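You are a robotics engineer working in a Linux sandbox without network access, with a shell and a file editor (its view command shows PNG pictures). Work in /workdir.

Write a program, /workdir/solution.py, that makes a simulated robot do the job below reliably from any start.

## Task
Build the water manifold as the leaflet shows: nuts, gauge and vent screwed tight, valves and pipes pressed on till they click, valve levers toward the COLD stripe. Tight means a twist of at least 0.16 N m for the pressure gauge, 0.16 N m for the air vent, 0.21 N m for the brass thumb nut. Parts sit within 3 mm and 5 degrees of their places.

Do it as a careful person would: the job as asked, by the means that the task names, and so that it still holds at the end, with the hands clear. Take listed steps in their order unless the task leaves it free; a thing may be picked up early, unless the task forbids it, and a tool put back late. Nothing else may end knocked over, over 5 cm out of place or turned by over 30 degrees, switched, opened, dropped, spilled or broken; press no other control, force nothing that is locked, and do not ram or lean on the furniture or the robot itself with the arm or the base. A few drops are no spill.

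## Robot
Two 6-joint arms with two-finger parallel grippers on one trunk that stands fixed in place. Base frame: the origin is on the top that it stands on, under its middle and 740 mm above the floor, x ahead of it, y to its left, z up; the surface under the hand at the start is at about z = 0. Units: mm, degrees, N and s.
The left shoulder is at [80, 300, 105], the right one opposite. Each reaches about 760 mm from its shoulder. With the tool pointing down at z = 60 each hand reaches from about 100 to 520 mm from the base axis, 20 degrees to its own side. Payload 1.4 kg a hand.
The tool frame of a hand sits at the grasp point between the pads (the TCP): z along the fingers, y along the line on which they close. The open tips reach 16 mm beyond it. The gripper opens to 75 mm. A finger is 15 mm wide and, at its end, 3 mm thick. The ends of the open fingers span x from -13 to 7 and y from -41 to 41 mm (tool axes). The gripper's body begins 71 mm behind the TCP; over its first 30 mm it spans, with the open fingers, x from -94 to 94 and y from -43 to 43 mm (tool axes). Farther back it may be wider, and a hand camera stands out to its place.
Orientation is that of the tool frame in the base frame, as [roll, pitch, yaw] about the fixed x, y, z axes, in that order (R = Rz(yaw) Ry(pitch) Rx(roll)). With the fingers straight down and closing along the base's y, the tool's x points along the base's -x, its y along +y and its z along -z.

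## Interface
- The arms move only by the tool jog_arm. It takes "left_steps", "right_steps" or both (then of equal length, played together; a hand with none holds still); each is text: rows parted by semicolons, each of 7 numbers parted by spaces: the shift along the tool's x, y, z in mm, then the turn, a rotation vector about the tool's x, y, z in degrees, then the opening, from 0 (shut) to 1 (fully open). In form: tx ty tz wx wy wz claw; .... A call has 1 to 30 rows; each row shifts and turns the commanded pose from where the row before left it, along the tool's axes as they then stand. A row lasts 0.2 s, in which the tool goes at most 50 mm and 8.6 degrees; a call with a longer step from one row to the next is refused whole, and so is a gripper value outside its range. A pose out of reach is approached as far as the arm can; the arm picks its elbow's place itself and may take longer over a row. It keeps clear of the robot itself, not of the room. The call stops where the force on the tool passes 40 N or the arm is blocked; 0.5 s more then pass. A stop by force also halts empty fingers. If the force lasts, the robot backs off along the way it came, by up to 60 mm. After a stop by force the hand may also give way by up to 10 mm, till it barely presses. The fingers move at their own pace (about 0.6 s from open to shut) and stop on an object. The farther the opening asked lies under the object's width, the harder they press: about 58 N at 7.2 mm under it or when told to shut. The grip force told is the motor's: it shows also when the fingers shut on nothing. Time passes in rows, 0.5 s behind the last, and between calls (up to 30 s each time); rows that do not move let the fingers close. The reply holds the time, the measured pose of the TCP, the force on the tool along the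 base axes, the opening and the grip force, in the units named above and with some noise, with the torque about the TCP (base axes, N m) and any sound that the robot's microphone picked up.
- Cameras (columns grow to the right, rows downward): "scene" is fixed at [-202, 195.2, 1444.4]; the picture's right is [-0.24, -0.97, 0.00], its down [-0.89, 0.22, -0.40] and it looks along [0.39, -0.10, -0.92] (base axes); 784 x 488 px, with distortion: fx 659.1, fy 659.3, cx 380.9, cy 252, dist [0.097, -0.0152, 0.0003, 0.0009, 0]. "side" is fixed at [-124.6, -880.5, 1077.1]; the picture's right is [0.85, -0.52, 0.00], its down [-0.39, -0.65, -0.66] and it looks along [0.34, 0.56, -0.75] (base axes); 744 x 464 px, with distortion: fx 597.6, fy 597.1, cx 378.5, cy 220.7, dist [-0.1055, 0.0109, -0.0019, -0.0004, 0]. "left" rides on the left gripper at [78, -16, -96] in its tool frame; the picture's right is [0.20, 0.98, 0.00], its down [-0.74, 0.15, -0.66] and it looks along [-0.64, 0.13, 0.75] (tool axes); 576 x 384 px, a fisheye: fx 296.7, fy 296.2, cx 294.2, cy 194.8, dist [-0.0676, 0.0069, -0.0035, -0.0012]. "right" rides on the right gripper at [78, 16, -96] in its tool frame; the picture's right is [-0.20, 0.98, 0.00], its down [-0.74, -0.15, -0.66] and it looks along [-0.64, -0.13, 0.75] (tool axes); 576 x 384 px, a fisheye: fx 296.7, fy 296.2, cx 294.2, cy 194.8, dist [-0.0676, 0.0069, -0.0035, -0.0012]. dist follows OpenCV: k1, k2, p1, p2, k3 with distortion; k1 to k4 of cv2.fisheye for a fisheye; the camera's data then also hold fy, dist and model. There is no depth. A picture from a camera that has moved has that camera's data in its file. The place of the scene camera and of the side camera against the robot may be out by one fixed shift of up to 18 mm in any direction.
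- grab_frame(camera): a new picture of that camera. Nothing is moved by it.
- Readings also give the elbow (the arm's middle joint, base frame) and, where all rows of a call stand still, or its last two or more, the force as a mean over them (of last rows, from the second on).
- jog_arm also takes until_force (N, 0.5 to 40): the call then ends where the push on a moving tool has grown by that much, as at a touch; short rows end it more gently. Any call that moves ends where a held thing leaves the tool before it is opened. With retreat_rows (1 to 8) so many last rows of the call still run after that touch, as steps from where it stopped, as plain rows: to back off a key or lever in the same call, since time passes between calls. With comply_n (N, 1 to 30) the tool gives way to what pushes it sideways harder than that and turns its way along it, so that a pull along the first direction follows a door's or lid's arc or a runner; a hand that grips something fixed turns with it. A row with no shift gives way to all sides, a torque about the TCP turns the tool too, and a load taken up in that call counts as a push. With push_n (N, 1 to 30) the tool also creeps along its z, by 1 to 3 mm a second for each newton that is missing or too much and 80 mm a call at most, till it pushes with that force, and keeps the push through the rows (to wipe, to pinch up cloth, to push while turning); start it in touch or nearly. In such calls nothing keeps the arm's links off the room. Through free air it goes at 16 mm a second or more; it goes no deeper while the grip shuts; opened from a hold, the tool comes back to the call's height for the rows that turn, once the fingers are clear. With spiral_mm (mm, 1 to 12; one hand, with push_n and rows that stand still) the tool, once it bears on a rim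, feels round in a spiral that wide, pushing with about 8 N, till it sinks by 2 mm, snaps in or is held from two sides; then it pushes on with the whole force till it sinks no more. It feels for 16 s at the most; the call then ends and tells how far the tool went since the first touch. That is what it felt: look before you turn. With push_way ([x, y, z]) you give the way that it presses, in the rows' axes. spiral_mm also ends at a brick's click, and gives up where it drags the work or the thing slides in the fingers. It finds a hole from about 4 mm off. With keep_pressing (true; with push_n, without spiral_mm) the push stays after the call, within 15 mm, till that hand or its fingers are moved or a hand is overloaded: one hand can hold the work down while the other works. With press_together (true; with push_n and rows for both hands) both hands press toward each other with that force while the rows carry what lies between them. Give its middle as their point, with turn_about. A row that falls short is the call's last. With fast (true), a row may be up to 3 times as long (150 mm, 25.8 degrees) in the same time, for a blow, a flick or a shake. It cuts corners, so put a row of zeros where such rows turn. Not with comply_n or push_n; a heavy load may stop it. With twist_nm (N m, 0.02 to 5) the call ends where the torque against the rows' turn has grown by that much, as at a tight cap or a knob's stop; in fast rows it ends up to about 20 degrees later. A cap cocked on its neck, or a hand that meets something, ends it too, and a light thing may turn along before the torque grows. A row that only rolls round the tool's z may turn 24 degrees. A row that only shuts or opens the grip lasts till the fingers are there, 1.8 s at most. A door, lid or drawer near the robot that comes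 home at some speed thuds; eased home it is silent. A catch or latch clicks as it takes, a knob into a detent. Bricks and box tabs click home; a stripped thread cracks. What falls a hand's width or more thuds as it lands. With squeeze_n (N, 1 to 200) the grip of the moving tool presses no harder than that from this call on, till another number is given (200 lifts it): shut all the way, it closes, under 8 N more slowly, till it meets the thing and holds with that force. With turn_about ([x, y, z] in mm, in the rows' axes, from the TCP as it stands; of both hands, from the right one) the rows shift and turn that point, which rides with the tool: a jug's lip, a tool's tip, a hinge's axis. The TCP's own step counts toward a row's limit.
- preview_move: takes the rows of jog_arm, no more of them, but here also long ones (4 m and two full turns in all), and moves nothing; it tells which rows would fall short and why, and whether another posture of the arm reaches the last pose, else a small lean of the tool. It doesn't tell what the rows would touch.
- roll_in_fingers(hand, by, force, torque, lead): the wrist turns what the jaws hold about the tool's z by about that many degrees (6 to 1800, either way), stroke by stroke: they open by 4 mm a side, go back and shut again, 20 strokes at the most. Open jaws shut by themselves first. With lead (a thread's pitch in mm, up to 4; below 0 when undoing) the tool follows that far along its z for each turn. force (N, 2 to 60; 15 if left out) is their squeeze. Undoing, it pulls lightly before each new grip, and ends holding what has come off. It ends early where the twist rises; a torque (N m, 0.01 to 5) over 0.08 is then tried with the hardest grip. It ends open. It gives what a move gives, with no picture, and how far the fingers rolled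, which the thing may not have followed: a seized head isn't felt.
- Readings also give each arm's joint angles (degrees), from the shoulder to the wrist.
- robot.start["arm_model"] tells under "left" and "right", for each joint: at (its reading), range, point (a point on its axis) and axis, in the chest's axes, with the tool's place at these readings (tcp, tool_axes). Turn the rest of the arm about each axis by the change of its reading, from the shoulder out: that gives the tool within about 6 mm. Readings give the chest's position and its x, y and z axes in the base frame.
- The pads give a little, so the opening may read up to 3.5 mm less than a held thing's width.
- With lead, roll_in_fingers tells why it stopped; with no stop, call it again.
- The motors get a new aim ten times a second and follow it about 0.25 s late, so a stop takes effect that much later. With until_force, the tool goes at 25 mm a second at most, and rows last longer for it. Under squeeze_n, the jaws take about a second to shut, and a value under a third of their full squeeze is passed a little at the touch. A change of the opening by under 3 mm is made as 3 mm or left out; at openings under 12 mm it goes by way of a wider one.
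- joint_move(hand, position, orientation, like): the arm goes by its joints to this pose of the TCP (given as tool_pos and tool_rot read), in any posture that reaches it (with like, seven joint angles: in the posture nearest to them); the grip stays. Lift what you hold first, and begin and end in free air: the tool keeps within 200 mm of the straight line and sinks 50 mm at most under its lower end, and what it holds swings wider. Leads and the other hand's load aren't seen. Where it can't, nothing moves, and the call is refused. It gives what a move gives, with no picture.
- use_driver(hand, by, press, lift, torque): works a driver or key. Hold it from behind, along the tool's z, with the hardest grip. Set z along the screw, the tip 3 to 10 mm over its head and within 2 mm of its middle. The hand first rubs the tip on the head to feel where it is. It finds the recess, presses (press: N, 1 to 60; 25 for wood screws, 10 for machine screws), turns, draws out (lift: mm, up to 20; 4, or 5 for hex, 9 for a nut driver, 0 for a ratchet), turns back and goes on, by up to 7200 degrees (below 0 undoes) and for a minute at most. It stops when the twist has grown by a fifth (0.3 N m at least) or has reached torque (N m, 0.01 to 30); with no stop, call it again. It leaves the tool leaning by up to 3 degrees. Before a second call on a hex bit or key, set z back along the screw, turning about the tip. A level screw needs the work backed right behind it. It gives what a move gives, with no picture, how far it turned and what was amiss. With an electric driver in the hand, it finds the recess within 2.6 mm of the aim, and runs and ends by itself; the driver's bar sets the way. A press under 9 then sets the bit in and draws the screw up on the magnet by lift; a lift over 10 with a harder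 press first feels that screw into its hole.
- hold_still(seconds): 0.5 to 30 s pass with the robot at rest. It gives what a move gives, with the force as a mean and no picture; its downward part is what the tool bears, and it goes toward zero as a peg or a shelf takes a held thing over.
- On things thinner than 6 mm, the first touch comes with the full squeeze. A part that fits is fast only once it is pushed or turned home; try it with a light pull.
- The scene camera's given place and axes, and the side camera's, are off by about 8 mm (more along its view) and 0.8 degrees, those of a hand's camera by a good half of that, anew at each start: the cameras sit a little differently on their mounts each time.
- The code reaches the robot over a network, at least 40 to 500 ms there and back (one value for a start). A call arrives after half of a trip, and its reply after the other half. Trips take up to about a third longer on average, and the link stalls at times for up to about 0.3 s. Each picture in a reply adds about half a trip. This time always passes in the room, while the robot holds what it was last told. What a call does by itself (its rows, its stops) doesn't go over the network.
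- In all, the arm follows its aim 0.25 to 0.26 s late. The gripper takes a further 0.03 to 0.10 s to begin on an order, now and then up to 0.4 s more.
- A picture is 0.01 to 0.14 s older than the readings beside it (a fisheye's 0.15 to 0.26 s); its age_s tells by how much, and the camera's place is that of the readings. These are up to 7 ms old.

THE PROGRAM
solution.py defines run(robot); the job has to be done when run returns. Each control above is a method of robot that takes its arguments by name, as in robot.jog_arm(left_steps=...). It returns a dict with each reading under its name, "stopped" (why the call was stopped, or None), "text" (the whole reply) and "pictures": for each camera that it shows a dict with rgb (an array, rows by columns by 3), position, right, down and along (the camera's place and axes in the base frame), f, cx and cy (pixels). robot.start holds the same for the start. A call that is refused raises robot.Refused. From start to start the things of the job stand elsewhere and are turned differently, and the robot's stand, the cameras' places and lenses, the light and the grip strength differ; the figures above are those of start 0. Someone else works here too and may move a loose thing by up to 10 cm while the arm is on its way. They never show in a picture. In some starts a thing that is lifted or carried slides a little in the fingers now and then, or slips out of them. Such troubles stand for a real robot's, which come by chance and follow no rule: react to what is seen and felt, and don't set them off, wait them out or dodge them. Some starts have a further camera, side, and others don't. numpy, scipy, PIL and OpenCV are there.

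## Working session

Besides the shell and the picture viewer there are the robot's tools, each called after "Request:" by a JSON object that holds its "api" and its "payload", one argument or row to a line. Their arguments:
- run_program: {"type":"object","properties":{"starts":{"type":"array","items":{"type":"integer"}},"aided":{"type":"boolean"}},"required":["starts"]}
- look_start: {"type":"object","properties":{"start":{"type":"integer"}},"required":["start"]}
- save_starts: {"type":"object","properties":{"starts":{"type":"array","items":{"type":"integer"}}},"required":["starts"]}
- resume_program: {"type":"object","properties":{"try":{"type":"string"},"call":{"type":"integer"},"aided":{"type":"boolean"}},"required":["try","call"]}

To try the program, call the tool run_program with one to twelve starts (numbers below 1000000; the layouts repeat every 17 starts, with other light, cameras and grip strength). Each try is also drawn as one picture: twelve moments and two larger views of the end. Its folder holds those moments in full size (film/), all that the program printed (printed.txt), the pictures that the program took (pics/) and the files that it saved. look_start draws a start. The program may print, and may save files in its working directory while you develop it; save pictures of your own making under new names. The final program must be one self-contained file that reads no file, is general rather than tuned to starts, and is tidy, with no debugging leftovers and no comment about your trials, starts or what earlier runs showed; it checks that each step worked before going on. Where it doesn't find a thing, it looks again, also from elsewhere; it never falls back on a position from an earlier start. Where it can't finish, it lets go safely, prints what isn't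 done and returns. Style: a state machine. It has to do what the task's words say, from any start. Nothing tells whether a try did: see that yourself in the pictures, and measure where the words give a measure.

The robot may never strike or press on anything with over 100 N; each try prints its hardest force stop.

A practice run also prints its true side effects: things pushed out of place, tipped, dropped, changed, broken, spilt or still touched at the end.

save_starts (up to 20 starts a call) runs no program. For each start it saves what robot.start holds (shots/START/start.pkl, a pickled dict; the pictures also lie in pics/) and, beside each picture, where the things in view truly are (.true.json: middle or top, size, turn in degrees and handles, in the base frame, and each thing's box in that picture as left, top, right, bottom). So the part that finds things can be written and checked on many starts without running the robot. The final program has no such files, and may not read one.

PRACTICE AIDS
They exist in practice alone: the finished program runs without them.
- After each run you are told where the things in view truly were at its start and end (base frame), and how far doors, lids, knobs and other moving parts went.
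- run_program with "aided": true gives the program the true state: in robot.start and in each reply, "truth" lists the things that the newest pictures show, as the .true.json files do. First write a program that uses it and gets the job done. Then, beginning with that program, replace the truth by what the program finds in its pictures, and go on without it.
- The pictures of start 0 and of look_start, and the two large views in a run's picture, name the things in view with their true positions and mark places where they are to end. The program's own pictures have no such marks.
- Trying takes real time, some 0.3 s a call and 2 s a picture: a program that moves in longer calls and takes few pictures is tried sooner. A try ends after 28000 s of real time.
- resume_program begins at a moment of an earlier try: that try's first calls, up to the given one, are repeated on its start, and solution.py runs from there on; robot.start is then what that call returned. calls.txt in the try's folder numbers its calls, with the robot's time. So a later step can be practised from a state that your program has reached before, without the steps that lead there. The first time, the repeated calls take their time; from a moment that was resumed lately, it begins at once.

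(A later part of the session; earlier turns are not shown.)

```bash
cd /workdir; cat src/04* src/05*
```

```text
# ------------------------------------------------------------------------------------- parts

ALONG_X, ALONG_Y = turn("y", 90), turn("x", -90)
SADDLE_X, BAR_Y, SADDLE_FLOOR, STUD_TOP = 128.0, 37.5, 16.0, 67.0
STUB_XS, NIPPLE_X = (-84.0, -28.0, 28.0), 84.0
FINGER_SECTIONS = ((16, 5.0, 5.8, -4.0, 0.0, 2.8), (12.5, 8.5, 5.6, -9.6, 0.2, 3.8),
                   (-8.4, 10.3, 5.4, -27.7, 0.8, 7.5), (-21.2, 6.0, 5.6, -39.7, 1.8, 12.3),
                   (-48, 6.1, 5.5, -63.9, 3.5, 23.8), (-62, 8.0, 7.5, -70.0, 3.5, 45.0))


def finger_corners(opening, s):
    """The four corners of each section of one finger, in the tool's frame."""
    return np.array([[(front, s * (opening / 2 + inner), z), (edge, s * (opening / 2 + outer), z),
                      (back, s * (opening / 2 + inner + 2), z), (back, s * (opening / 2 + inner), z)]
                     for z, front, edge, back, inner, outer in FINGER_SECTIONS])


@functools.cache
def gripper_solids(opening):
    solids = [box((-94, 2), (-48, 48), (-100, -60), BLACK, traced=False)]
    for s in (-1, 1):
        solids += [Solid(np.vstack(pair), BLACK, traced=k < 4)
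                   for k, pair in enumerate(itertools.pairwise(finger_corners(opening, s)))]
    return solids


ARM_SOLIDS = [[box(*spans, BLACK, traced=False)] for spans in (
    ((-45, 65), (-45, 45), (-100, 45)), ((-45, 45), (-48, 48), (-45, 305)), ((-100, 40), (-45, 45), (-40, 285)),
    ((-45, 45), (-50, 50), (-40, 110)), ((-100, 5), (-50, 50), (-190, -50)), ((0, 100), (-40, 40), (-125, -85)))]
STAND = [drum(125, (0, 40), BLACK, shift(-5), 12, traced=False),
         *(box((5, 105), (s * 195, s * 405), (0, 8), BLACK, traced=False) for s in (-1, 1)),
         *(drum(110, (0, 150), BLACK, shift(60, s * 300), 12, traced=False) for s in (-1, 1))]


def arm_bodies(side, q):
    """Rough boxes round the links of an arm, to know what it hides in a picture."""
    frames = link_frames(side, q)
    return list(zip([*ARM_SOLIDS, gripper_solids(75)], frames[:4] + 3 * frames[6:]))


def grips(point, spins, tilts, width, depth=6.0, cost=0.0, frame=np.eye(4)):
    """Grips round a point of a part, from above its z axis or tilted about the closing line.

    The point lies between the pads by the given depth beyond the TCP; with no depth, the lowest
    corner of the fingertips is level with it.
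    """
    spin, tilt = grid(spins, tilts).T
    poses = shift(*point) @ frame @ turn("z", spin) @ turn("y", 180 - tilt) @ shift(1.0, 0.0, -(depth or 12))
    if depth is None:
        poses[:, 2, 3] += point[2] - apply(poses, finger_corners(width, 1).reshape(-1, 3))[..., 2].min(1)
    return [(T, width, cost) for T in poses]


class Kind:
    """A sort of part: its shape, the ways it can lie and be gripped, and the turns that don't matter.

    A rest is its pose when it lies at the table's origin, and a lean one in which it is propped up.
    Marks are the places of its colours by which it is first noticed. A stop is a pose in which it
    may be let go on the table, with the rest that it then comes to. A two-faced part looks the same
    when it is turned over, but need not fit that way, so it is kept the way up in which it came.
    """

    def __init__(self, name, solids, rests, marks, holds=(), spins=1, two_faced=False, yaw_step=15, leans=(),
                 stops=None, weight=0.9):
        self.name, self.solids, self.marks, self.weight = name, solids, marks, weight
        self.rests, self.plain_rests = [*rests, *leans], len(rests)
        self.stops = stops or [(rest, rest) for rest in rests[:2]]
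        self.round, self.yaw_step = spins > 2, yaw_step
        corners = np.vstack([solid.points for solid in solids])
        self.middle = (corners.min(0) + corners.max(0)) / 2
        self.top, self.radius = corners[:, 2].max(), norm(corners - self.middle).max()
        self.symmetries = turn("z", np.arange(spins) * 360 / spins)
        self.over = turned_about(self.middle * UP, (0, 180, 0))
        self.likenesses = np.concatenate([self.symmetries] + [self.symmetries @ self.over] * two_faced)
        self.grips, self.widths, self.grip_costs = (np.array([hold[k] for hold in holds]) for k in range(3))
        self.skin = Skin(solids, np.clip(self.radius / 11, 2.2, 5.0))
        self.hull = thinned(np.vstack([corners, self.skin.points]), 9.0)

    def resting(self, T):
        """The plain rest on the table that is nearest to a pose, and whether it is close to it."""
        spun = T @ turn("z", heading(T[2, :2]) + 180) if self.round and abs(T[2, 2]) < 0.97 else T
        poses, rests = spun @ self.likenesses, np.array(self.rests[:self.plain_rests])
        leans = angle_between(poses[:, None, 2, :3], rests[:, 2, :3])
        i, j = np.unravel_index(leans.argmin(), leans.shape)
        middle = apply(T, self.middle)
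        level = turned_about(middle, swing(poses[i, :3, :3] @ rests[j, 2, :3], UP)) @ T
        drop = middle[2] - apply(rests[j], self.middle)[2]
        return shift(z=-drop) @ level, leans[i, j] < 7 and abs(drop) < 3.5


def end_to_end(length, cost):
    """Grips on both ends of a round part that lies on its side."""
    return grips((0, 0, length / 2), (90, 270), (0,), length, 10, cost, turn("y", -90))


def lying(height, middle, roll=0.0):
    """The rest of a part whose z axis lies level, along the table's x."""
    return shift(z=height) @ turn("x", roll) @ ALONG_X @ shift(z=-middle)


def on_table(solids, T):
    """The pose raised or lowered until the solids just touch the table."""
    return shift(z=-min(apply(T, solid.points)[:, 2].min() for solid in solids)) @ T


def plate_kind():
    """The plate's x runs toward the inlets and its y toward the HOT stripe."""
    solids = [box((-169.5, 169.5), (-77.8, 77.8), (5, 6), GREY),
              box((-95, 95), (59.1, 75), (6, 6.3), RED),
              box((-95, 95), (-75, -59.1), (6, 6.3), BLUE)]
    for x in (-SADDLE_X, SADDLE_X):
        def prism(section):
            return Solid([(x + dx, y, z) for dx in (-10.9, 10.9) for y, z in section], BLACK)

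        block = (23.6, SADDLE_FLOOR), (23.6, 36), (19.6, 40)
        post = (51.4, SADDLE_FLOOR), (51.4, 36), (55.5, 40), (61.8, 40), (61.8, SADDLE_FLOOR)
        solids += [box((x - 10.9, x + 10.9), (-61.8, 61.8), (6, SADDLE_FLOOR), BLACK),
                   prism([(s * y, z) for s in (-1, 1) for y, z in block]),
                   drum(8, (40, STUD_TOP), GREY, shift(x))]
        for s in (-1, 1):
            solids.append(prism([(s * y, z) for y, z in post]))
            solids += [box((x + k * 12, x + k * 15.8), (s * 56.3, s * 61.8), (30, 49.7), BLACK)
                       for k in (-1, 1)]
    marks = [(colour, (x, y, 6)) for colour, y in ((RED, 67), (BLUE, -67)) for x in (-50, -25, 0, 25, 50)]
    return Kind("plate", solids, [np.eye(4)], marks, yaw_step=4)


def bar_kind(colour):
    axis = shift(z=15.2) @ ALONG_X
    solids = [box((-145.3, 145.3), (-12.4, 12.4), (2.6, 27.3), WOOD, traced=False),
              box((-145.3, 145.3), (-12.4, 12.4), (27.3, 27.8), GREY),
              drum(24.3, (-153.9, -145.3), BRASS, axis, 6), drum(24.3, (145.3, 151.2), BRASS, axis, 6),
              drum(18.2, (151.2, 172.3), COPPER, axis), drum(11.6, (34.6, 43), BRASS, shift(NIPPLE_X))]
    solids += [box((s * 104.1, s * 115.8), (-14.9, 14.9), (0, 30.3), colour) for s in (-1, 1)]
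    solids += [drum(22.6, (27.8, 34.6), BRASS, shift(x), 6, 30) for x in (*STUB_XS, NIPPLE_X)]
    for x in STUB_XS:
        solids += [drum(15.7, (34.6, 52.6), COPPER, shift(x)), drum((15.7, 13), (52.6, 54), COPPER, shift(x)),
                   drum(8.4, (54, 54.2), BLACK, shift(x))]
    holds = [hold for x, cost in ((4, 0), (-22, 3), (30, 3), (-50, 10), (56, 10))
             for hold in grips((x, 0, 14), (0, 180), range(-30, 31, 10), 25, cost=cost)]
    holds += [hold for s in (-1, 1) for hold in grips((0, 3 * s, 15.2), (0, 180), (-20, 0, 20), 25, 12, 6,
                                                     turn("x", -90 * s))]
    rests = [on_table(solids, turn("x", roll)) for roll in (0, -90, 90)]
    stops = [(on_table(solids, turn("x", roll)), rests[0]) for roll in (0, -32, 32)]
    return Kind(f"{NAMES[colour]} bar", solids, rests, [(colour, (x, 0, 25)) for x in (-110, 110)],
                holds, yaw_step=3, stops=stops, weight=5.3)


def clamp_kind():
    solids = [box((-10.95, 10.95), (-60.8, 60.8), (0, 11.7), BLACK)]
    places = ((0, 0), (-14, 4), (14, 4), (-30, 16), (30, 16))
    holds = [hold for y, cost in places for hold in grips((0, y, 2.5), (90,), range(-40, 41, 10), 22, None, cost)]
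    holds += [hold for y, cost in places
              for hold in grips((-1, y, 5.85), (90, 270), (-30, -15, 0, 15, 30), 12, 16, cost, turn("y", -90))]
    rests = [np.eye(4), shift(z=11) @ ALONG_X @ shift(z=-6)]
    leans = [on_table(solids, turn("x", lean)) for lean in (-30, -14, 14, 30)]
    stops = [(rests[0], rests[0]), (on_table(solids, turn("y", 47)), shift(-4))]
    return Kind("clamp", solids, rests, [(BLACK, (0, 0, 6))], holds, 2, True, 6, leans, stops)


def nut_kind():
    solids = [drum(27.2, (0.1, 13.9), BRASS), drum(7.5, (-0.1, 14.1), BLACK, traced=False)]
    holds = grips((0, 0, 3.5), (0,), (-40, -30, -20, -10, -5, 0, 5, 10, 20, 30, 40), 28, None)
    holds += grips((0, 0, 7), (0,), (-60, -55, 55, 60), 28, 10, 4) + end_to_end(14, 6)
    return Kind("nut", solids, [np.eye(4), lying(14, 7)], [(BRASS, (0, 0, 7))], holds, 24, True,
                stops=[(np.eye(4), np.eye(4))])


def gauge_kind():
    solids = [drum(21.5, (0, 14.6), BRASS), drum(39.2, (14.6, 34.6), BLACK), drum(36.3, (34.6, 34.8), GREY)]
    holds = grips((0, 0, 26), (0,), range(-60, 61, 5), 40, 8)
    holds += grips((0, 0, 24), (0,), (-90, -75, 75, 90), 40, 8, 2)
    holds += grips((0, 0, 21), (0,), [s * tilt for s in (-1, 1) for tilt in (120, 130, 140, 150)], 40, 9, 2)
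    holds += end_to_end(35, 6)
    rests = [np.eye(4), lying(20, 24), shift(z=35) @ turn("y", 180)]
    return Kind("gauge", solids, rests, [(GREY, (0, 0, 35)), (BRASS, (0, 0, 7)), (BLACK, (0, 0, 24))], holds, 24,
                leans=[on_table(solids, turn("y", 58))])


def vent_kind():
    solids = [drum(20.8, (0, 15.2), BRASS), drum(29.4, (15.2, 43.6), BRASS),
              drum((29.4, 26.8), (43.6, 44.8), BRASS), drum(10.2, (44.8, 54.4), RED)]
    holds = grips((0, 0, 36), (0,), range(-60, 61, 5), 30, 7)
    holds += grips((0, 0, 30), (0,), [s * tilt for s in (-1, 1) for tilt in (75, 90, 105, 120, 135)], 30)
    holds += end_to_end(54, 6)
    leans = [shift(z=19) @ turn("y", lean) @ shift(z=-28) for lean in (70, 105)]
    return Kind("vent", solids, [np.eye(4), lying(15, 28)], [(BRASS, (0, 0, 26))], holds, 24, leans=leans)


def valve_kind(colour):
    """A valve's lever lies toward its -y, where the camera is to see it. It comes lying with its x up."""
    solids = [drum(24.4, (0.7, 55.3), BRASS), drum(25.2, (2.4, 7.2), colour), drum(25.2, (48.8, 53.6), colour),
              drum(15, (0.6, 55.4), BLACK, traced=False), drum(9.7, (-19, -12), BRASS, shift(z=28) @ ALONG_Y, 12),
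              Solid([(s * x, y, 28 + k * z) for s in (-1, 1) for k in (-1, 1) for y in (-24.2, -18.9)
                     for x, z in ((6, 13), (3.3, 15.7))], colour)]
    holds = [hold for spin, cost in ((90, 0), (70, 1), (110, 1))
             for hold in grips((0, 0, 44), (spin,), range(-30, 31, 10), 25, 4, cost)]
    holds += grips((0, -6.2, 36), (0, 180), range(-30, 31, 10), 37.5, cost=2)
    for roll in (-15, 15):
        for z, tilts in ((36, (*range(30, 61, 5), 75, 90)), (20, (105, 120, 135, 150))):
            holds += grips((0, 0, z), (0, 180), [s * tilt for s in (-1, 1) for tilt in tilts], 38.5, cost=2,
                           frame=turn("z", roll) @ shift(y=-6.6))
        holds += grips((0, 0, 28), (90, 270), (0, *(s * tilt for s in (-1, 1) for tilt in (15, 30, 42, 52, 60))),
                       56, 12, 4, turn("z", roll) @ turn("y", -6 * roll))
    over = turned_about((0, 0, 28), (0, 180, 0))
    rests = [np.eye(4), lying(12.5, 28, 15) @ over]
    return Kind(f"{NAMES[colour]} valve", solids, rests, [(BRASS, (0, 0, 28))], holds, 1, True,
                stops=[(rest, rest) for rest in (*rests, over)])


@functools.cache
def rack_kind(holes):
    """The rack with pipes in these holes."""
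    pipes = [drum(15.7, (38, 87), colour, shift(x, y)) for colour, x, y in holes]
    return Kind("rack", RACK_WOOD + pipes, [np.eye(4)], [(colour, (x, y, 65)) for colour, x, y in holes[:3]],
                yaw_step=5)


def pipe_kind(colour):
    holds = [hold for z in (48, 62) for hold in grips((0, 0, z), (0,), range(-60, 61, 10), 16, 4)]
    holds += grips((0, 0, 48), (0,), (-90, -75, -60, -50, 50, 60, 75, 90), 16, 9, 2)
    return Kind(f"{NAMES[colour]} pipe", [drum(15.7, (0.1, 79.9), colour)], [np.eye(4), lying(8, 40)],
                [(colour, (0, 0, 40))], holds, 24, True, 10, weight=0.1)


NAMES = {RED: "red", BLUE: "blue"}
RACK_HOLES = tuple((colour, x, y) for colour, y in ((RED, 24), (BLUE, -24)) for x in (-55, 0, 55))
RACK_WOOD = [box((-82, 155), (-48, 76), (0, 8), WOOD, traced=False),
             box((-81, 81), (-45, 45), (8, 38), WOOD, traced=False),
             *(drum(12, (8, 22), WOOD, shift(125, y), 8, traced=False) for y in (-16, 44))]
PLATE, CLAMP, NUT, GAUGE, VENT = plate_kind(), clamp_kind(), nut_kind(), gauge_kind(), vent_kind()
BARS, VALVES, PIPES = ({colour: make(colour) for colour in NAMES} for make in (bar_kind, valve_kind, pipe_kind))
SMALL_KINDS = [CLAMP, NUT, GAUGE, VENT, *VALVES.values()]


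# ------------------------------------------------------------------- obstacles and free paths

CELL = 2.5
CORNER = np.array([-250.0, -1100.0])
MAP_SHAPE = (440, 840)
TALL = 2000.0
TIGHT, NEAR, WIDE, ROOMY = range(4)
MARGINS = (2.5, 7.5, 15.0, 45.0)
HEADROOM = (1.5, 1.5, 10.0, 35.0)
PARKED = np.array([0.0, -35.0, 95.0, -15.0, 90.0, 0.0])
BODY_POINTS = np.vstack([
    grid((-96, -74), (-42, -21, 0, 21, 42), (-51,)), grid((-50, -27, -4), (-42, -21, 0, 21, 42), (-62,)),
    grid((-96, -4), (-42, 0, 42), (-80, -102)), ring(32, -125, 8, (-44, 0)), ring(32, -160, 8, (-44, 0)),
    grid((15, 35, 55), (-12, 12), (-94,)), grid((72, 95), (-30, -10, 10, 30), (-88, -122))])


def cells(xy):
    """Row and column of places in the maps."""
    index = ((xy - CORNER) / CELL + 0.5).astype(np.int32)
    return (np.clip(index[..., 0], 0, MAP_SHAPE[0] - 1), np.clip(index[..., 1], 0, MAP_SHAPE[1] - 1))


def map_places():
    return np.moveaxis(np.indices(MAP_SHAPE), 0, -1) * CELL + CORNER


def grown(heights, by):
    square, cross = np.ones((3, 3), np.uint8), cv2.getStructuringElement(cv2.MORPH_CROSS, (3, 3))
    for k in range(round(by / CELL)):
        heights = cv2.dilate(heights, square if k % 2 else cross)
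    return heights


def height_map(bodies):
    pieces = [apply(T, piece) for solids, T in bodies for solid in solids for piece in solid.pieces]
    heights = np.zeros(MAP_SHAPE, np.float32)
    for P in sorted(pieces, key=lambda P: P[:, 2].max()):
        corners = ((P[:, 1::-1] - CORNER[::-1]) / CELL).round().astype(np.int32)
        cv2.fillConvexPoly(heights, cv2.convexHull(corners), max(float(P[:, 2].max()), 0.0))
    return heights


@functools.cache
def finger_points(opening):
    """Points all over both fingers, close enough together that no part fits between them."""
    points = []
    for s in (-1, 1):
        corners = finger_corners(opening, s)
        for a, b, count in zip(corners, corners[1:], (1, 2, 1, 2, 2)):
            for section in np.linspace(a, b, count, endpoint=False):
                front, edge, back, _ = section
                steps = int(norm(edge - back) / 13) + 2
                points += [front, *np.linspace(edge, back, steps)]
        points += list(np.linspace(*corners[-1, 1:3], 5))
    return np.array(points)


class Terrain:
    """How high everything stands that one arm has to keep clear of.

    Long ways are to stay above the floor, for what has not been seen or has been moved since.
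    """

    def __init__(self, heights, arm, floor):
        self.arm, self.maps = arm, []
        heights = heights.copy()
        self.add_column(heights, shoulder(-arm.side), 65)
        self.add_column(heights, MAST, 58)
        self.links = grown(heights, MARGINS[ROOMY])
        self.add_column(heights, shoulder(arm.side), 55, 380.0)
        for before, now in itertools.pairwise((0,) + MARGINS[:ROOMY]):
            heights = grown(heights, now - before)
            self.maps.append(heights)
        self.maps[WIDE:] = np.maximum(heights, floor), np.maximum(self.links, floor)

    @staticmethod
    def add_column(heights, place, radius, top=TALL):
        row, column = cells(np.asarray(place, float)[:2])
        cv2.circle(heights, (int(column), int(row)), round(radius / CELL), top, -1)

    def clear(self, points, level):
        floor = self.maps[level][cells(points[..., :2])] + HEADROOM[level]
        return (points[..., 2] >= floor).all(-1)

    def admits(self, q, opening, level, load=None):
        """Which of many postures leave room for the arm, its fingers and the points it carries."""
        ok = self.arm.room(q) > 1.0
        frames = self.arm.frames(q[ok])
        elbow, wrist, roll, tool = frames[2], frames[3], frames[5], frames[6] @ self.arm.tip
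        links = np.concatenate([apply(elbow, [(0, 0, 0), (-60, 0, 80), (-60, 0, 160)]),
                                apply(wrist, [(0, 0, 0)]), apply(roll, [(0, 0, 0)])], -2)
        free = self.clear(links, ROOMY) & self.clear(apply(tool, BODY_POINTS), max(level, NEAR))
        points = finger_points(opening) if load is None else np.vstack([finger_points(opening), load])
        free[free] = self.clear(apply(tool[free], points), level)
        folded = free & (norm(tool[:, :3, 3] - shoulder(self.arm.side)) < 420)
        near = apply(inv(frames[1][folded]) @ tool[folded], np.vstack([BODY_POINTS, points]))
        near[..., 2] -= near[..., 2].clip(0, UPPER_ARM)
        free[folded] = (norm(near) > self.arm.berth).all(-1)
        ok[ok] = free
        return ok


def raised(q, by, drawn_in=0.0):
    """The posture with the shoulder leaned back, which lifts the hand."""
    lifted = q + np.array([0, -by - drawn_in, drawn_in, 0, 0, 0])
    return np.clip(lifted, LIMITS[:, 0] + 3, LIMITS[:, 1] - 3) if by or drawn_in else q


JOINT_SWEEP = np.array([8.0, 8.0, 7.0, 4.5, 3.5, 3.0])


def travel_cost(a, b):
    return norm((a - b) * JOINT_SWEEP)


def close_set(waypoints):
    return np.vstack([np.linspace(a, b, int(travel_cost(a, b) / 6) + 3)
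                      for a, b in itertools.pairwise(waypoints)])


def ways_up(arm, q):
    """Postures above a given one: straight up where the arm can, else leaning out or drawn back."""
    side, tool = arm.side, forward(arm.side, q)
    across = np.cross(UP, unit((tool[:3, 3] - shoulder(side)) * [1, 1, 0]))
    found = [q]
    for height in (25, 50, 85, 130, 190):
        options = inverse(side, np.array([shift(z=height) @ turned_about(tool[:3, 3], -lean * across) @ tool
                                          for lean in (0, 5, 10, 18, 30)]))
        found += list(options[arm.room(options) > 2][:1])
    return found + [raised(q, *lift) for lift in ((8, 0), (18, 0), (32, 0), (48, 0), (12, 20), (25, 35))]


def find_path(terrain, start, goal, opening, load=None, may_escape=True):
    """Joint waypoints from start to goal, or None. Margins narrow only close to both ends."""
    for zones in (((70, 1e9, WIDE), (35, 70, NEAR), (12, 35, TIGHT)),
                  ((170, 1e9, WIDE), (80, 170, NEAR), (25, 80, TIGHT))):
        path = search_path(terrain, start, goal, opening, load, zones)
        if path is not None:
            return path
    above = ways_up(terrain.arm, start)[2]
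    if may_escape and not terrain.admits(start[None], opening, WIDE, load)[0]:
        path = find_path(terrain, above, goal, opening, load, False)
    return path and [start, *path]


def search_path(terrain, start, goal, opening, load, zones):
    known = {}

    def free(a, b):
        key = (a.tobytes(), b.tobytes())
        if key not in known:
            q = np.linspace(a, b, int(travel_cost(a, b) / 12) + 2)
            away = np.minimum(travel_cost(q, start), travel_cost(q, goal))
            known[key] = all(terrain.admits(q[(away > low) & (away <= high)], opening, level, load).all()
                             for low, high, level in zones)
        return known[key]

    def cost(path):
        return sum(travel_cost(a, b) for a, b in itertools.pairwise(path))

    exits = [q for q in ways_up(terrain.arm, start) if free(start, q)]
    entries = [q for q in ways_up(terrain.arm, goal) if free(q, goal)]
    for path in sorted(([start, a, b, goal] for a in exits for b in entries), key=cost):
        if free(path[1], path[2]):
            return path
    chance = np.random.default_rng(len(known))
    stops = np.clip(raised((start + goal) / 2, 25) + chance.normal(0, 1, (400, 6)) * [30, 25, 30, 30, 30, 60],
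                    LIMITS[:, 0] + 3, LIMITS[:, 1] - 3)
    stops = stops[terrain.admits(stops, opening, WIDE, load)]
    for stop in sorted(stops, key=lambda q: cost([start, q, goal]))[:60]:
        before = next((a for a in exits if free(a, stop)), None)
        after = None if before is None else next((b for b in entries if free(stop, b)), None)
        if after is not None:
            return [start, before, stop, after, goal]
    return None
```

```bash
cd /workdir; cat src/06* src/09*
```

```text
# ------------------------------------------------------------------------------------- hands

FULL_OPENING = 75
FRICTION_LEAD = np.array([0.25, 0.49, 0.52, 0.38, 0.36, 0.39])
DOWNWARD = np.array([1.0, 1.0, 1.0, -1.0, 1.0, 1.0])
STIFFNESS = np.radians([80.0, 80.0, 80.0, 10.0, 10.0, 10.0])
MOST_DROOP = np.array([0.8, 1.4, 1.8, 1.8, 1.2, 1.0])
RUN_UP = np.array([6.0, 4.0, 2.7, 1.3, 0.5, 0.0])


class Setback(Exception):
    """A step did not come off; the state machine looks again and starts that part anew."""


class Astray(Setback):
    """The plate is not where it was."""


class Hand:
    """One arm with its gripper and camera."""

    def __init__(self, robot, name):
        self.robot, self.name, self.side = robot, name, SIDE[name]
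        self.arm, self.opening, self.slack = Arm(self.side), FULL_OPENING, 0.0
        self.reply, self.rested, self.clicks, self.calibrated = robot.start, True, 0, False
        self.aim, self.adrift = self.read_pose(), False
        self.q = inverse(self.side, self.aim)
        self.carry(0.0, np.zeros(3))
        picture = robot.start["pictures"][name]
        self.mount, self.tone = inv(self.aim) @ given_pose(picture), wood_tone([picture["rgb"]])
        self.lens = View(picture, self.mount, self.tone)
        self.blind = self.lens.mask([(gripper_solids(FULL_OPENING), np.eye(4))], 6).astype(np.uint8)

    def reading(self, what):
        return self.reply[f"{self.name}_{what}"]

    def read_pose(self):
        T = shift(*self.reading("tool_pos"))
        T[:3, :3] = Rotation.from_euler("xyz", self.reading("tool_rot"), degrees=True).as_matrix()
        return T

    @property
    def tool(self):
        return self.arm.tool(self.q, self.slack)

    @property
    def width(self):
        return float(self.reading("grip_width"))

    def carry(self, weight, centre):
        """Allows from now on for a weight that hangs at a point of the tool."""
        self.weight, self.centre, self.droop, self.strain = weight, centre, np.zeros(6), np.zeros(6)

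    def strain_for(self, q, force, point):
        """How far the soft joints' aims must lie beyond them to exert a force at a point of the tool."""
        return jacobian(self.side, q + self.arm.zeros, point)[:, :3] @ force / STIFFNESS

    def allowance(self, q):
        return self.droop + self.strain_for(q, UP * self.weight, self.centre)

    def note(self, reply):
        self.reply = reply
        q = inverse(self.side, self.read_pose())
        moved, self.q = q - self.q, q
        self.slack = float(np.clip(self.slack - moved[0] / Arm.PLAY[0], -1, 1))
        heard = reply["text"].partition("heard:")[2].partition("\n")[0]
        self.clicks += "snap" in heard or "click" in heard

    def rows(self, poses):
        """The text that takes the commanded pose through these read poses."""
        steps = [np.r_[untwist(inv(A) @ B), self.opening / FULL_OPENING]
                 for A, B in itertools.pairwise([self.aim, *poses])]
        return "; ".join(" ".join(f"{value:.4f}" for value in step) for step in steps)

    def play(self, poses, rest=False, **options):
        """Runs through read poses, and tells why that stopped early, if it did."""
        poses, self.rested = np.array([*poses, *[poses[-1]] * 2 * rest]), False
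        for some in (poses[first:first + 30] for first in range(0, len(poses), 30)):
            steps = {f"{self.name}_steps": self.rows(some)}
            try:
                if self.huddled(some) and "fall short" in self.robot.preview_move(**steps)["text"]:
                    self.arm.berth += 6
                    raise Setback(f"the {self.name} arm would meet the robot")
                reply = self.robot.jog_arm(**steps, **options)
            except self.robot.Refused as refusal:
                raise Setback(f"a move of the {self.name} arm was refused") from refusal
            self.aim = some[-1]
            self.note(reply)
            if reply["stopped"]:
                self.aim, self.strain, self.adrift = self.read_pose(), np.zeros(6), False
                return reply["stopped"]
            if "out of reach" in reply["text"]:
                self.anchor()
                return "it is out of reach"
        self.rested = rest
        return None

    def huddled(self, poses):
        """Whether the tool moves close to the robot's own body."""
        places = poses[:, :3, 3]
        near = min(norm(places - shoulder(self.side)).min(), norm(places[:, :2] - MAST).min() + 50) < 230
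        return near and max(gap(self.aim, poses[-1])) > 3

    def anchor(self):
        """Makes sure of the commanded pose again, which the robot has changed on its own."""
        self.aim, self.strain, self.adrift = self.read_pose(), np.zeros(6), True
        with contextlib.suppress(self.robot.Refused):
            self.note(self.robot.joint_move(hand=self.name, position=self.reading("tool_pos"),
                                            orientation=self.reading("tool_rot"), like=self.reading("joint angles")))
            self.adrift = False

    def set_opening(self, opening):
        self.opening = opening
        self.play([self.aim])

    def paced(self, q, speeds):
        """Read poses along a close-set joint path, one a row, at speeds in mm a row."""
        T = forward(self.side, q)
        step = inv(T[:-1]) @ T[1:]
        turns = np.degrees(Rotation.from_matrix(step[:, :3, :3]).magnitude())
        along = np.r_[0, np.cumsum(np.maximum(norm(step[:, :3, 3]), 4.6 * turns) + 1e-6)]
        limits = np.broadcast_to(speeds, len(q)).astype(float)
        limits[[0, -1]] = 10.0
        speeds = np.sqrt((limits ** 2 + 36 * np.abs(along[:, None] - along)).min(1))
        rows = np.r_[0, np.cumsum(np.diff(along) / speeds[1:])]
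        marks = np.linspace(0, rows[-1], int(rows[-1]) + 2)[1:]
        return list(forward(self.side, np.stack([np.interp(marks, rows, joint) for joint in q.T], 1)))

    def follow(self, waypoints, roomy):
        """Moves along a joint path, fast where the given test finds room and slowly elsewhere."""
        way = np.sign(waypoints[-1] - next(
            (q for q in waypoints[::-1] if travel_cost(q, waypoints[-1]) > 1), waypoints[-1]))
        q = close_set([inverse(self.side, self.aim), *waypoints[1:-1],
                       waypoints[-1] + way * FRICTION_LEAD + self.allowance(waypoints[-1])])
        self.strain = np.zeros(6)
        stopped = self.play(self.paced(q, np.where(roomy(q), 80.0, 24.0)), rest=True, fast=True)
        short = travel_cost(self.q, waypoints[-1]) > 45
        if not stopped and (short or self.adrift):
            self.anchor()
        if stopped or short:
            raise Setback(f"the {self.name} arm did not get there: {stopped or 'it fell short'}")

    def joints_for(self, goal, slack):
        wanted = self.arm.exact(goal, slack)
        if self.arm.room(wanted) < 0:
            raise Setback(f"the {self.name} arm does not reach")
        return wanted

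    def steer(self, aims, **options):
        """Runs through joint aims, one a row, with rows put in between where they lie too far apart."""
        aims = np.clip(aims, LIMITS[:, 0] + 0.3, LIMITS[:, 1] - 0.3)
        rows, before = [], inverse(self.side, self.aim)
        for q in aims:
            distance, angle = gap(forward(self.side, before), forward(self.side, q))
            count = int(max(distance / 42, angle / 8.2) / (2.5 if options.get("fast") else 1)) + 1
            rows += list(np.linspace(before, q, count + 1)[1:])
            before = q
        return self.play(list(forward(self.side, np.array(rows))), **options)

    def glide(self, goal, mm=8.0, **options):
        """Takes the tool straight to a world pose, so many mm a row, and tells why it stopped early."""
        wanted = self.joints_for(goal, self.slack)
        change, held = wanted - self.q, inverse(self.side, self.aim) - self.strain
        lead, still = np.sign(change) * FRICTION_LEAD + self.allowance(wanted), self.q + self.allowance(wanted)
        moving, self.strain = np.abs(change) > 0.25, np.zeros(6)
        held = np.clip(held, still - FRICTION_LEAD, still + FRICTION_LEAD)
        start, end = (forward(self.side, np.where(moving, q + lead, held)) for q in (self.q, wanted))
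        move = untwist(inv(start) @ end)
        count = int(max(norm(move[:3]) / mm, norm(move[3:]) / 4)) + 1
        poses = np.array([start @ twist(move * k / count) for k in range(1, count + 1)])
        return self.steer(inverse(self.side, poses), **options)

    def exert(self, forces, point, **options):
        """Bears on what the tool touches with these forces, one a row, without turning."""
        base = inverse(self.side, self.aim) - self.strain
        strains = np.array([self.strain_for(self.q, force, point) for force in forces])
        self.strain = strains[-1]
        return self.steer(base + strains, **options)

    def relax(self):
        """Lets the joints' aims come to where the joints are, so that nothing springs on opening."""
        self.strain = np.zeros(6)
        self.steer(np.linspace(inverse(self.side, self.aim), self.q, 3)[1:])

    def sweep(self, tools, push=0.0, **options):
        """Lets the fingers come to their opening, then runs through world poses, pushing down."""
        q = np.array([self.joints_for(T, 0.0) for T in tools])
        aims = q + np.sign(np.gradient(q, axis=0)) * FRICTION_LEAD + self.droop
        aims += [self.strain_for(posture, -UP * push, np.zeros(3)) for posture in q]
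        self.strain = np.zeros(6)
        return self.steer([inverse(self.side, self.aim), *aims[1:], q[-1] + self.droop], **options)

    def settle(self, goal, within=1.2, tries=3):
        """Comes to a pose with a slow run-up of all joints, which friction upsets least."""
        wanted = self.joints_for(goal, -1.0)
        for _ in range(tries):
            path = wanted + self.allowance(wanted) + DOWNWARD * FRICTION_LEAD * (1 - RUN_UP[:, None])
            path = np.clip(path, LIMITS[:, 0] + 0.3, LIMITS[:, 1] - 0.3)
            lead_in = self.paced(close_set([inverse(self.side, self.aim), path[0]]), 30.0)
            if self.play(lead_in + list(forward(self.side, path))):
                raise Setback(f"the {self.name} hand met something")
            miss = self.tool[:3, 3] - goal[:3, 3]
            if norm(miss * [1, 1, 0.4]) < within:
                break
            learnt = np.array([0.3, 0.6, 0.6, 0.6, 0.4, 0.4]) * (wanted - self.q)
            self.droop = np.clip(self.droop + learnt, -MOST_DROOP, MOST_DROOP)
        return miss

    def picture(self):
        if not self.rested:
            self.play([self.aim])
        return self.robot.grab_frame(camera=self.name)["pictures"][self.name]

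    def view_of(self, picture, q, slack):
        tool = self.arm.tool(q, slack)
        view = View(picture, tool @ self.mount, self.tone)
        view.cover = [(gripper_solids(round(self.width)), tool), *arm_bodies(self.side, q)[:2]]
        return view

    def coverage(self, q, points):
        """For each of many postures, how well the camera makes out parts at these points."""
        cameras = self.arm.frames(q)[-1] @ self.mount
        uv = self.lens.pixel(apply(inv(cameras), points))
        shows = self.lens.inside(uv, 20) & (sample(self.blind, uv) == 0)
        return shows * sight_value(cameras[:, None, :3, 3], points)

    def find_mount(self, pictures):
        """Places the camera on the hand by the open fingers, which stand still in its pictures."""
        self.tone = wood_tone([p["rgb"] for p in pictures])
        steady = np.mean([p["rgb"] for p in pictures], 0).astype(np.uint8)
        view = View({**pictures[0], "rgb": steady}, self.mount, self.tone)
        light = np.log(steady[..., 1] + 4.0)
        dark = sigmoid((np.percentile(light[200:300, 120:460], 30) + 0.3 - light) / 0.08)
        view.set_colours(np.eye(7)[WOOD] * (1 - dark[..., None]) + np.eye(7)[BLACK] * dark[..., None])
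        fingers = fit(view, gripper_solids(FULL_OPENING), np.eye(4), belief(np.eye(4), 4, 0.5),
                      reaches=(20, 12, 8, 5, 3, 2, 2))
        if fingers.score > 0.6:
            self.mount = inv(fingers.pose) @ self.mount
        return fingers.score > 0.6


class Calibration:
    """A Kalman filter over the errors of both arms and the plate's place, fed with plate views."""

    def __init__(self, hands, plate):
        self.hands = hands
        self.state = np.r_[Arm.USUAL, Arm.USUAL, plate[:2, 3], heading(plate[:3, 0])]
        self.covariance = np.diag(np.r_[Arm.SPREAD, Arm.SPREAD, 50, 50, 10] ** 2)

    @staticmethod
    def plate_of(state):
        return shift(*state[24:26]) @ turn("z", state[26])

    @property
    def plate(self):
        return self.plate_of(self.state)

    def loosen(self, mm, degrees, plate=None):
        """Allows for the plate having been moved."""
        self.covariance[24:, 24:] += np.diag([mm, mm, degrees]) ** 2
        if plate is not None:
            self.state[24:] = np.r_[plate[:2, 3], heading(plate[:3, 0])]

    def update(self, hand, q, slack, view, found):
        first = 12 * self.hands.index(hand)
        used = np.r_[first:first + 12, 24:27]
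        measured = inv(view.pose) @ found.pose

        def miss(state):
            camera = Arm(hand.side, state[first:first + 12]).tool(q, slack) @ hand.mount
            return untwist(inv(self.plate_of(state)) @ camera @ measured)

        lever = np.eye(6)
        lever[:3, 3:] = np.radians(np.cross(inv(measured)[:3, 3], np.eye(3)).T)
        noise = (np.linalg.inv(found.information + np.eye(6) * 1e-4)
                 + lever @ np.diag([0.45] * 3 + [0.13] * 3) ** 2 @ lever.T)
        state, steps = self.state, np.eye(27)
        for _ in range(3):
            error, J = miss(state), np.zeros((6, 27))
            J[:, used] = np.stack([(miss(state + 0.01 * steps[k]) - error) * 100 for k in used], 1)
            spread = J @ self.covariance @ J.T + noise
            surprise = error + J @ (self.state - state)
            if surprise @ np.linalg.solve(spread, surprise) > 40:
                self.loosen(3, 1)
                spread = J @ self.covariance @ J.T + noise
            gain = self.covariance @ J.T @ np.linalg.inv(spread)
            state = self.state - gain @ surprise
        if surprise @ np.linalg.solve(spread, surprise) > 100:
            return False
        self.state, self.covariance = state, self.covariance - gain @ spread @ gain.T
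        for k, each in enumerate(self.hands):
            each.arm = Arm(each.side, state[12 * k:12 * k + 12])
        return True


def sight_value(eye, points):
    """How well parts at these points of the table can be made out from a camera's place."""
    distance = norm(points - eye)
    return np.clip((eye[..., 2] / distance - 0.45) / 0.3, 0, 1) * np.clip((620 - distance) / 220, 0, 1)


def viewpoints(arm, target, distance):
    """Postures whose camera sees a point between the fingertips, and how steeply each looks down."""
    yaw, tilt, way = grid(range(-180, 180, 15), (0, 12, 24, 36, 50, 65), range(-90, 91, 30)).T
    outward = heading(np.asarray(target) - shoulder(arm.side))
    T = turn("z", outward + way) @ turn("y", 180 - tilt) @ turn("z", yaw)
    sight = T[:, :3, :3] @ unit([-0.43, 0.1 * arm.side, 0.9])
    T[:, :3, 3] = target - sight * distance - T[:, :3, :3] @ [78, -16 * arm.side, -96]
    return arm.solve(T), angle_between(sight, -UP)


# -------------------------------------------------------------------- choosing grips and stops

NEVER = 1e6
WIDE_GAP, NARROW_GAP = 20, 10
GRIP_SLACK, STOP_COST = 2.0, 16.0
FINGERTIP = np.array([0.5, 0.0, 16.0])


def tilt_of(tools):
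    return angle_between(tools[..., :3, 2], -UP)


def top_of(kind, poses):
    return apply(poses, kind.hull)[..., 2].max(-1)


def opening_for(width, room):
    return min(round(width + room), FULL_OPENING)


def lifted(tools, by):
    """Tool poses moved up the way that keeps a part between the fingers."""
    closing = tools[..., :3, 1]
    way = unit(UP - closing * closing[..., 2:]) * np.asarray(by)[..., None]
    return shift(*np.moveaxis(way, -1, 0)) @ tools


def leaned(arm, tools):
    """Tool poses leaned outward a little, where the arm would not reach them otherwise."""
    poses = tools.reshape(-1, 4, 4).copy()
    across = np.cross(UP, unit((poses[:, :3, 3] - shoulder(arm.side)) * [1, 1, 0]))
    short = np.arange(len(poses))
    for _ in range(4):
        short = short[arm.reach(poses[short]) < 3]
        if len(short):
            poses[short, :3, :3] = (Rotation.from_rotvec(-3.5 * across[short], degrees=True).as_matrix()
                                    @ poses[short, :3, :3])
    return poses.reshape(tools.shape)


def hovering(arm, tools, tops):
    """Poses above tool poses in which the fingertips are clear of parts of these heights."""
    return leaned(arm, lifted(tools, np.clip(tops + 8 - apply(tools, [FINGERTIP])[..., 0, 2], 18, 45)))


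def pose_costs(terrain, tools, widths, tops, straight):
    """How awkward it is to open and shut the fingers round parts at many tool poses.

    From there the tool has to rise by the length straight without leaning, and on over the part's top.
    """
    shape, tools, arm = tools.shape[:-2], tools.reshape(-1, 4, 4), terrain.arm
    costs = np.full(len(tools), NEVER)
    index = np.flatnonzero((tools[:, 2, 2] < -0.4) & (np.abs(tools[:, 2, 1]) < 0.86))
    index = index[arm.reach(tools[index]) > 2.5]
    tools, widths, tops = tools[index], *(np.broadcast_to(each, shape).ravel()[index] for each in (widths, tops))
    q = arm.solve(tools)
    room = np.minimum(arm.room(q), arm.reach(lifted(tools, straight)))
    reached = (room > 2.5) & (arm.reach(hovering(arm, tools, tops)) > 2.5)
    for width in np.unique(widths):
        k = np.flatnonzero(reached & (widths == width))
        k = k[terrain.admits(q[k], opening_for(width, NARROW_GAP), TIGHT)]
        costs[index[k]] = (8 * ~terrain.admits(q[k], opening_for(width, WIDE_GAP), TIGHT)
                           + 4 * ~terrain.admits(q[k], opening_for(width, WIDE_GAP), NEAR)
                           + 8 * np.exp(-room[k] / 6) + 5 * np.exp((14 - q[k, 2]) / 20)
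                           + tilt_of(tools[k]) / 12 + np.interp(np.abs(tools[k, 2, 1]), (0, 0.3, 0.4), (0, 3.6, 40)))
    return costs.reshape(shape)


def widest_opening(terrain, tool, width, rooms=(WIDE_GAP, 15, NARROW_GAP, 7)):
    """As wide an opening round a part as its surroundings allow."""
    q = terrain.arm.solve(tool[None])
    return opening_for(width, next((room for room in rooms if terrain.admits(q, opening_for(width, room), TIGHT)[0]),
                                   rooms[-1]))


def longest_arc(terrain, seat, hold, width, top, straight):
    """The longest clockwise sweep of a hold round the axis of a seat: its first angle and its span."""
    angles = np.arange(0, -720, -5.0)
    tools = seat @ turn("z", angles) @ hold
    free = pose_costs(terrain, tools, width, top, straight) < NEVER
    free[1:] &= np.abs(np.diff(terrain.arm.solve(tools)[:, 5])) < 30
    spans = [5.0 * (np.argmin(np.r_[free[first:], False]) - 1) for first in range(72)]
    return angles[np.argmax(spans)], max(spans)


def stop_places(bench, part, heights):
    """How much bare table there is round each place, and some roomy places near the plate and a part."""
    free = (heights[::CHART_STEP, ::CHART_STEP] < 1) & bench.chart.bare()
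    room = cv2.distanceTransform(np.pad(free, 1).astype(np.uint8), cv2.DIST_L2, 5)[1:-1, 1:-1] * CHART_STEP * CELL
    merit = np.minimum(room, 100) - 0.12 * norm(CHART - bench.plate[:3, 3]) - 0.04 * norm(CHART - part.centre)
    reach = shoulder_range(CHART)
    merit[(room < 40) | (reach < 170) | (reach > 480) | (CHART[..., 0] < 90)] = -np.inf
    places = []
    while len(places) < 26 and merit.max() > -np.inf:
        places.append(CHART[np.unravel_index(merit.argmax(), merit.shape)])
        merit[norm(CHART - places[-1]) < 60] = -np.inf
    return room, places


class Route:
    """The cheapest chain of grips, and of stops on the table between them, from a part to its seat.

    A bold route pays no heed to small parts that lie in the fingers' way.
    """

    def __init__(self, bench, hands, part, step, bold=False):
        self.bench, self.hands, self.part, self.kind, self.step = bench, hands, part, part.kind, step
        self.bold = bold
        self.heights = bench.heights(self.ignored())
        self.terrains = {hand: Terrain(self.heights, hand.arm, 0.0) for hand in hands}
        self.seat = bench.plate @ step.seat
        self.finish = {hand: self.seat_costs(hand, self.kind.grips, self.kind.widths).min(0)
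                       + self.kind.grip_costs / 2 for hand in hands}
        self.onward, self.stops = dict(self.finish), None

    def ignored(self):
        return [other for other in self.bench.loose if other is self.part or self.bold and other.kind in SMALL_KINDS]

    def costs(self, hand, poses, holds, widths, straight=8.0):
        """For each pose of the part, each of its symmetries and each hold: how awkward that hold is there."""
        found = [np.zeros((0, len(self.kind.symmetries), len(holds)))]
        batch = max(1, 12000 // (len(self.kind.symmetries) * len(holds)))
        for some in (poses[first:first + batch] for first in range(0, len(poses), batch)):
            tools = some[:, None, None] @ self.kind.symmetries[:, None] @ holds
            found.append(pose_costs(self.terrains[hand], tools, widths, top_of(self.kind, some)[:, None, None],
                                    straight))
            for failed, tool in self.bench.mishaps:
                if failed is hand:
                    found[-1] += 14 * (np.abs((tools - tool)[..., :3, :]) < (0.25, 0.25, 0.25, 15)).all((-1, -2))
        return np.concatenate(found)

    def grip_costs(self, hand, poses, straight=8.0):
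        return self.costs(hand, poses, self.kind.grips, self.kind.widths, straight) + self.kind.grip_costs / 2

    def seat_costs(self, hand, holds, widths):
        costs = self.costs(hand, self.seat[None], holds, widths, self.step.joint.entry + 6)[0]
        tilts = tilt_of(self.seat @ self.kind.symmetries[:, None] @ holds)
        if self.step.joint.way == "screw":
            return np.max([np.roll(costs, k, 0) for k in range(3)], 0) + 0.9 * tilts
        if self.step.joint.way == "press":
            return costs + (0.25 if self.kind.round else 2.0) * np.maximum(tilts - 15, 0)
        return costs

    def add_stops(self):
        """Works out what it costs to go on from each stop, and from each grip by way of up to three stops."""
        room, places = stop_places(self.bench, self.part, self.heights)
        stops = [np.zeros((0, 2, 4, 4))]
        for stop in self.kind.stops:
            yaws = np.arange(0, 1 if self.kind.round and abs(stop[0][2, 2]) > 0.99 else 360, 30)
            stops += [(shift(*place) @ turn("z", yaws))[:, None] @ np.array(stop) for place in places]
        rest, level = self.kind.resting(self.part.pose)
        if level:
            stops += [[[turned_about(self.part.centre, yaw * UP) @ rest] * 2 for yaw in range(0, 360, 30)]]
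        stops = np.concatenate(stops)
        under = tuple(index // CHART_STEP for index in cells(apply(stops[:, 0], self.kind.hull)[..., :2]))
        room = room[under].min(1)
        self.stops, cramped = stops[room > 12], 14.0 * (room[room > 12] < 22)
        toppled = np.abs(self.stops[:, 0] - self.stops[:, 1]).max((1, 2)) > 0.01
        puts = {hand: self.grip_costs(hand, self.stops[:, 0]).min(1) for hand in self.hands}
        takes = {hand: puts[hand].copy() for hand in self.hands}
        for hand in self.hands:
            takes[hand][toppled] = self.grip_costs(hand, self.stops[toppled, 1]).min(1) + 10
        for _ in range(3):
            self.stop_values = STOP_COST + cramped + np.min(
                [(takes[hand] + self.onward[hand]).min(1) for hand in self.hands], 0)
            self.onward = {hand: np.minimum(self.finish[hand],
                                            (puts[hand] + self.stop_values[:, None]).min(0, initial=NEVER))
                           for hand in self.hands}

    def pick(self, busy):
        """The hand, the symmetry and the grip to take the part with, or None."""
        here = {hand: self.grip_costs(hand, self.part.pose[None], draw_of(self.part))[0] + 2 * (hand is not busy)
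                for hand in self.hands}
        if min(costs.min() for costs in here.values()) >= NEVER:
            return None
        if min((here[hand] + self.onward[hand]).min() for hand in self.hands) > 2 * STOP_COST:
            self.add_stops()
        totals = np.array([here[hand] + self.onward[hand] for hand in self.hands])
        k, symmetry, grip = np.unravel_index(totals.argmin(), totals.shape)
        return (self.hands[k], self.kind.symmetries[symmetry], grip) if totals.min() < NEVER else None

    def put(self, hand, grasp, width, seat_allowed=True):
        """Where to take the held part: a stop, or None for its seat, and the symmetry to do that in."""
        hold, symmetries = (inv(grasp) @ shift(z=-GRIP_SLACK))[None], self.kind.symmetries
        direct = self.seat_costs(hand, hold, width)[:, 0] + (0 if seat_allowed else NEVER)
        if direct.min() > 1.6 * STOP_COST and self.stops is None:
            self.add_stops()
        if self.stops is not None and len(self.stops):
            costs = (self.costs(hand, self.stops[:, 0], hold, width)[..., 0]
                     + np.minimum(self.stop_values, NEVER / 2)[:, None])
            if costs.min() < min(direct.min(), NEVER):
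                stop, symmetry = np.unravel_index(costs.argmin(), costs.shape)
                return self.stops[stop], symmetries[symmetry]
        if direct.min() >= NEVER:
            raise Setback(f"there is no place to put the {self.kind.name}")
        return None, symmetries[direct.argmin()]


def draw_of(part):
    """How far a part has to be drawn straight up before it is free."""
    return 38.0 if part.hole else 8.0
```

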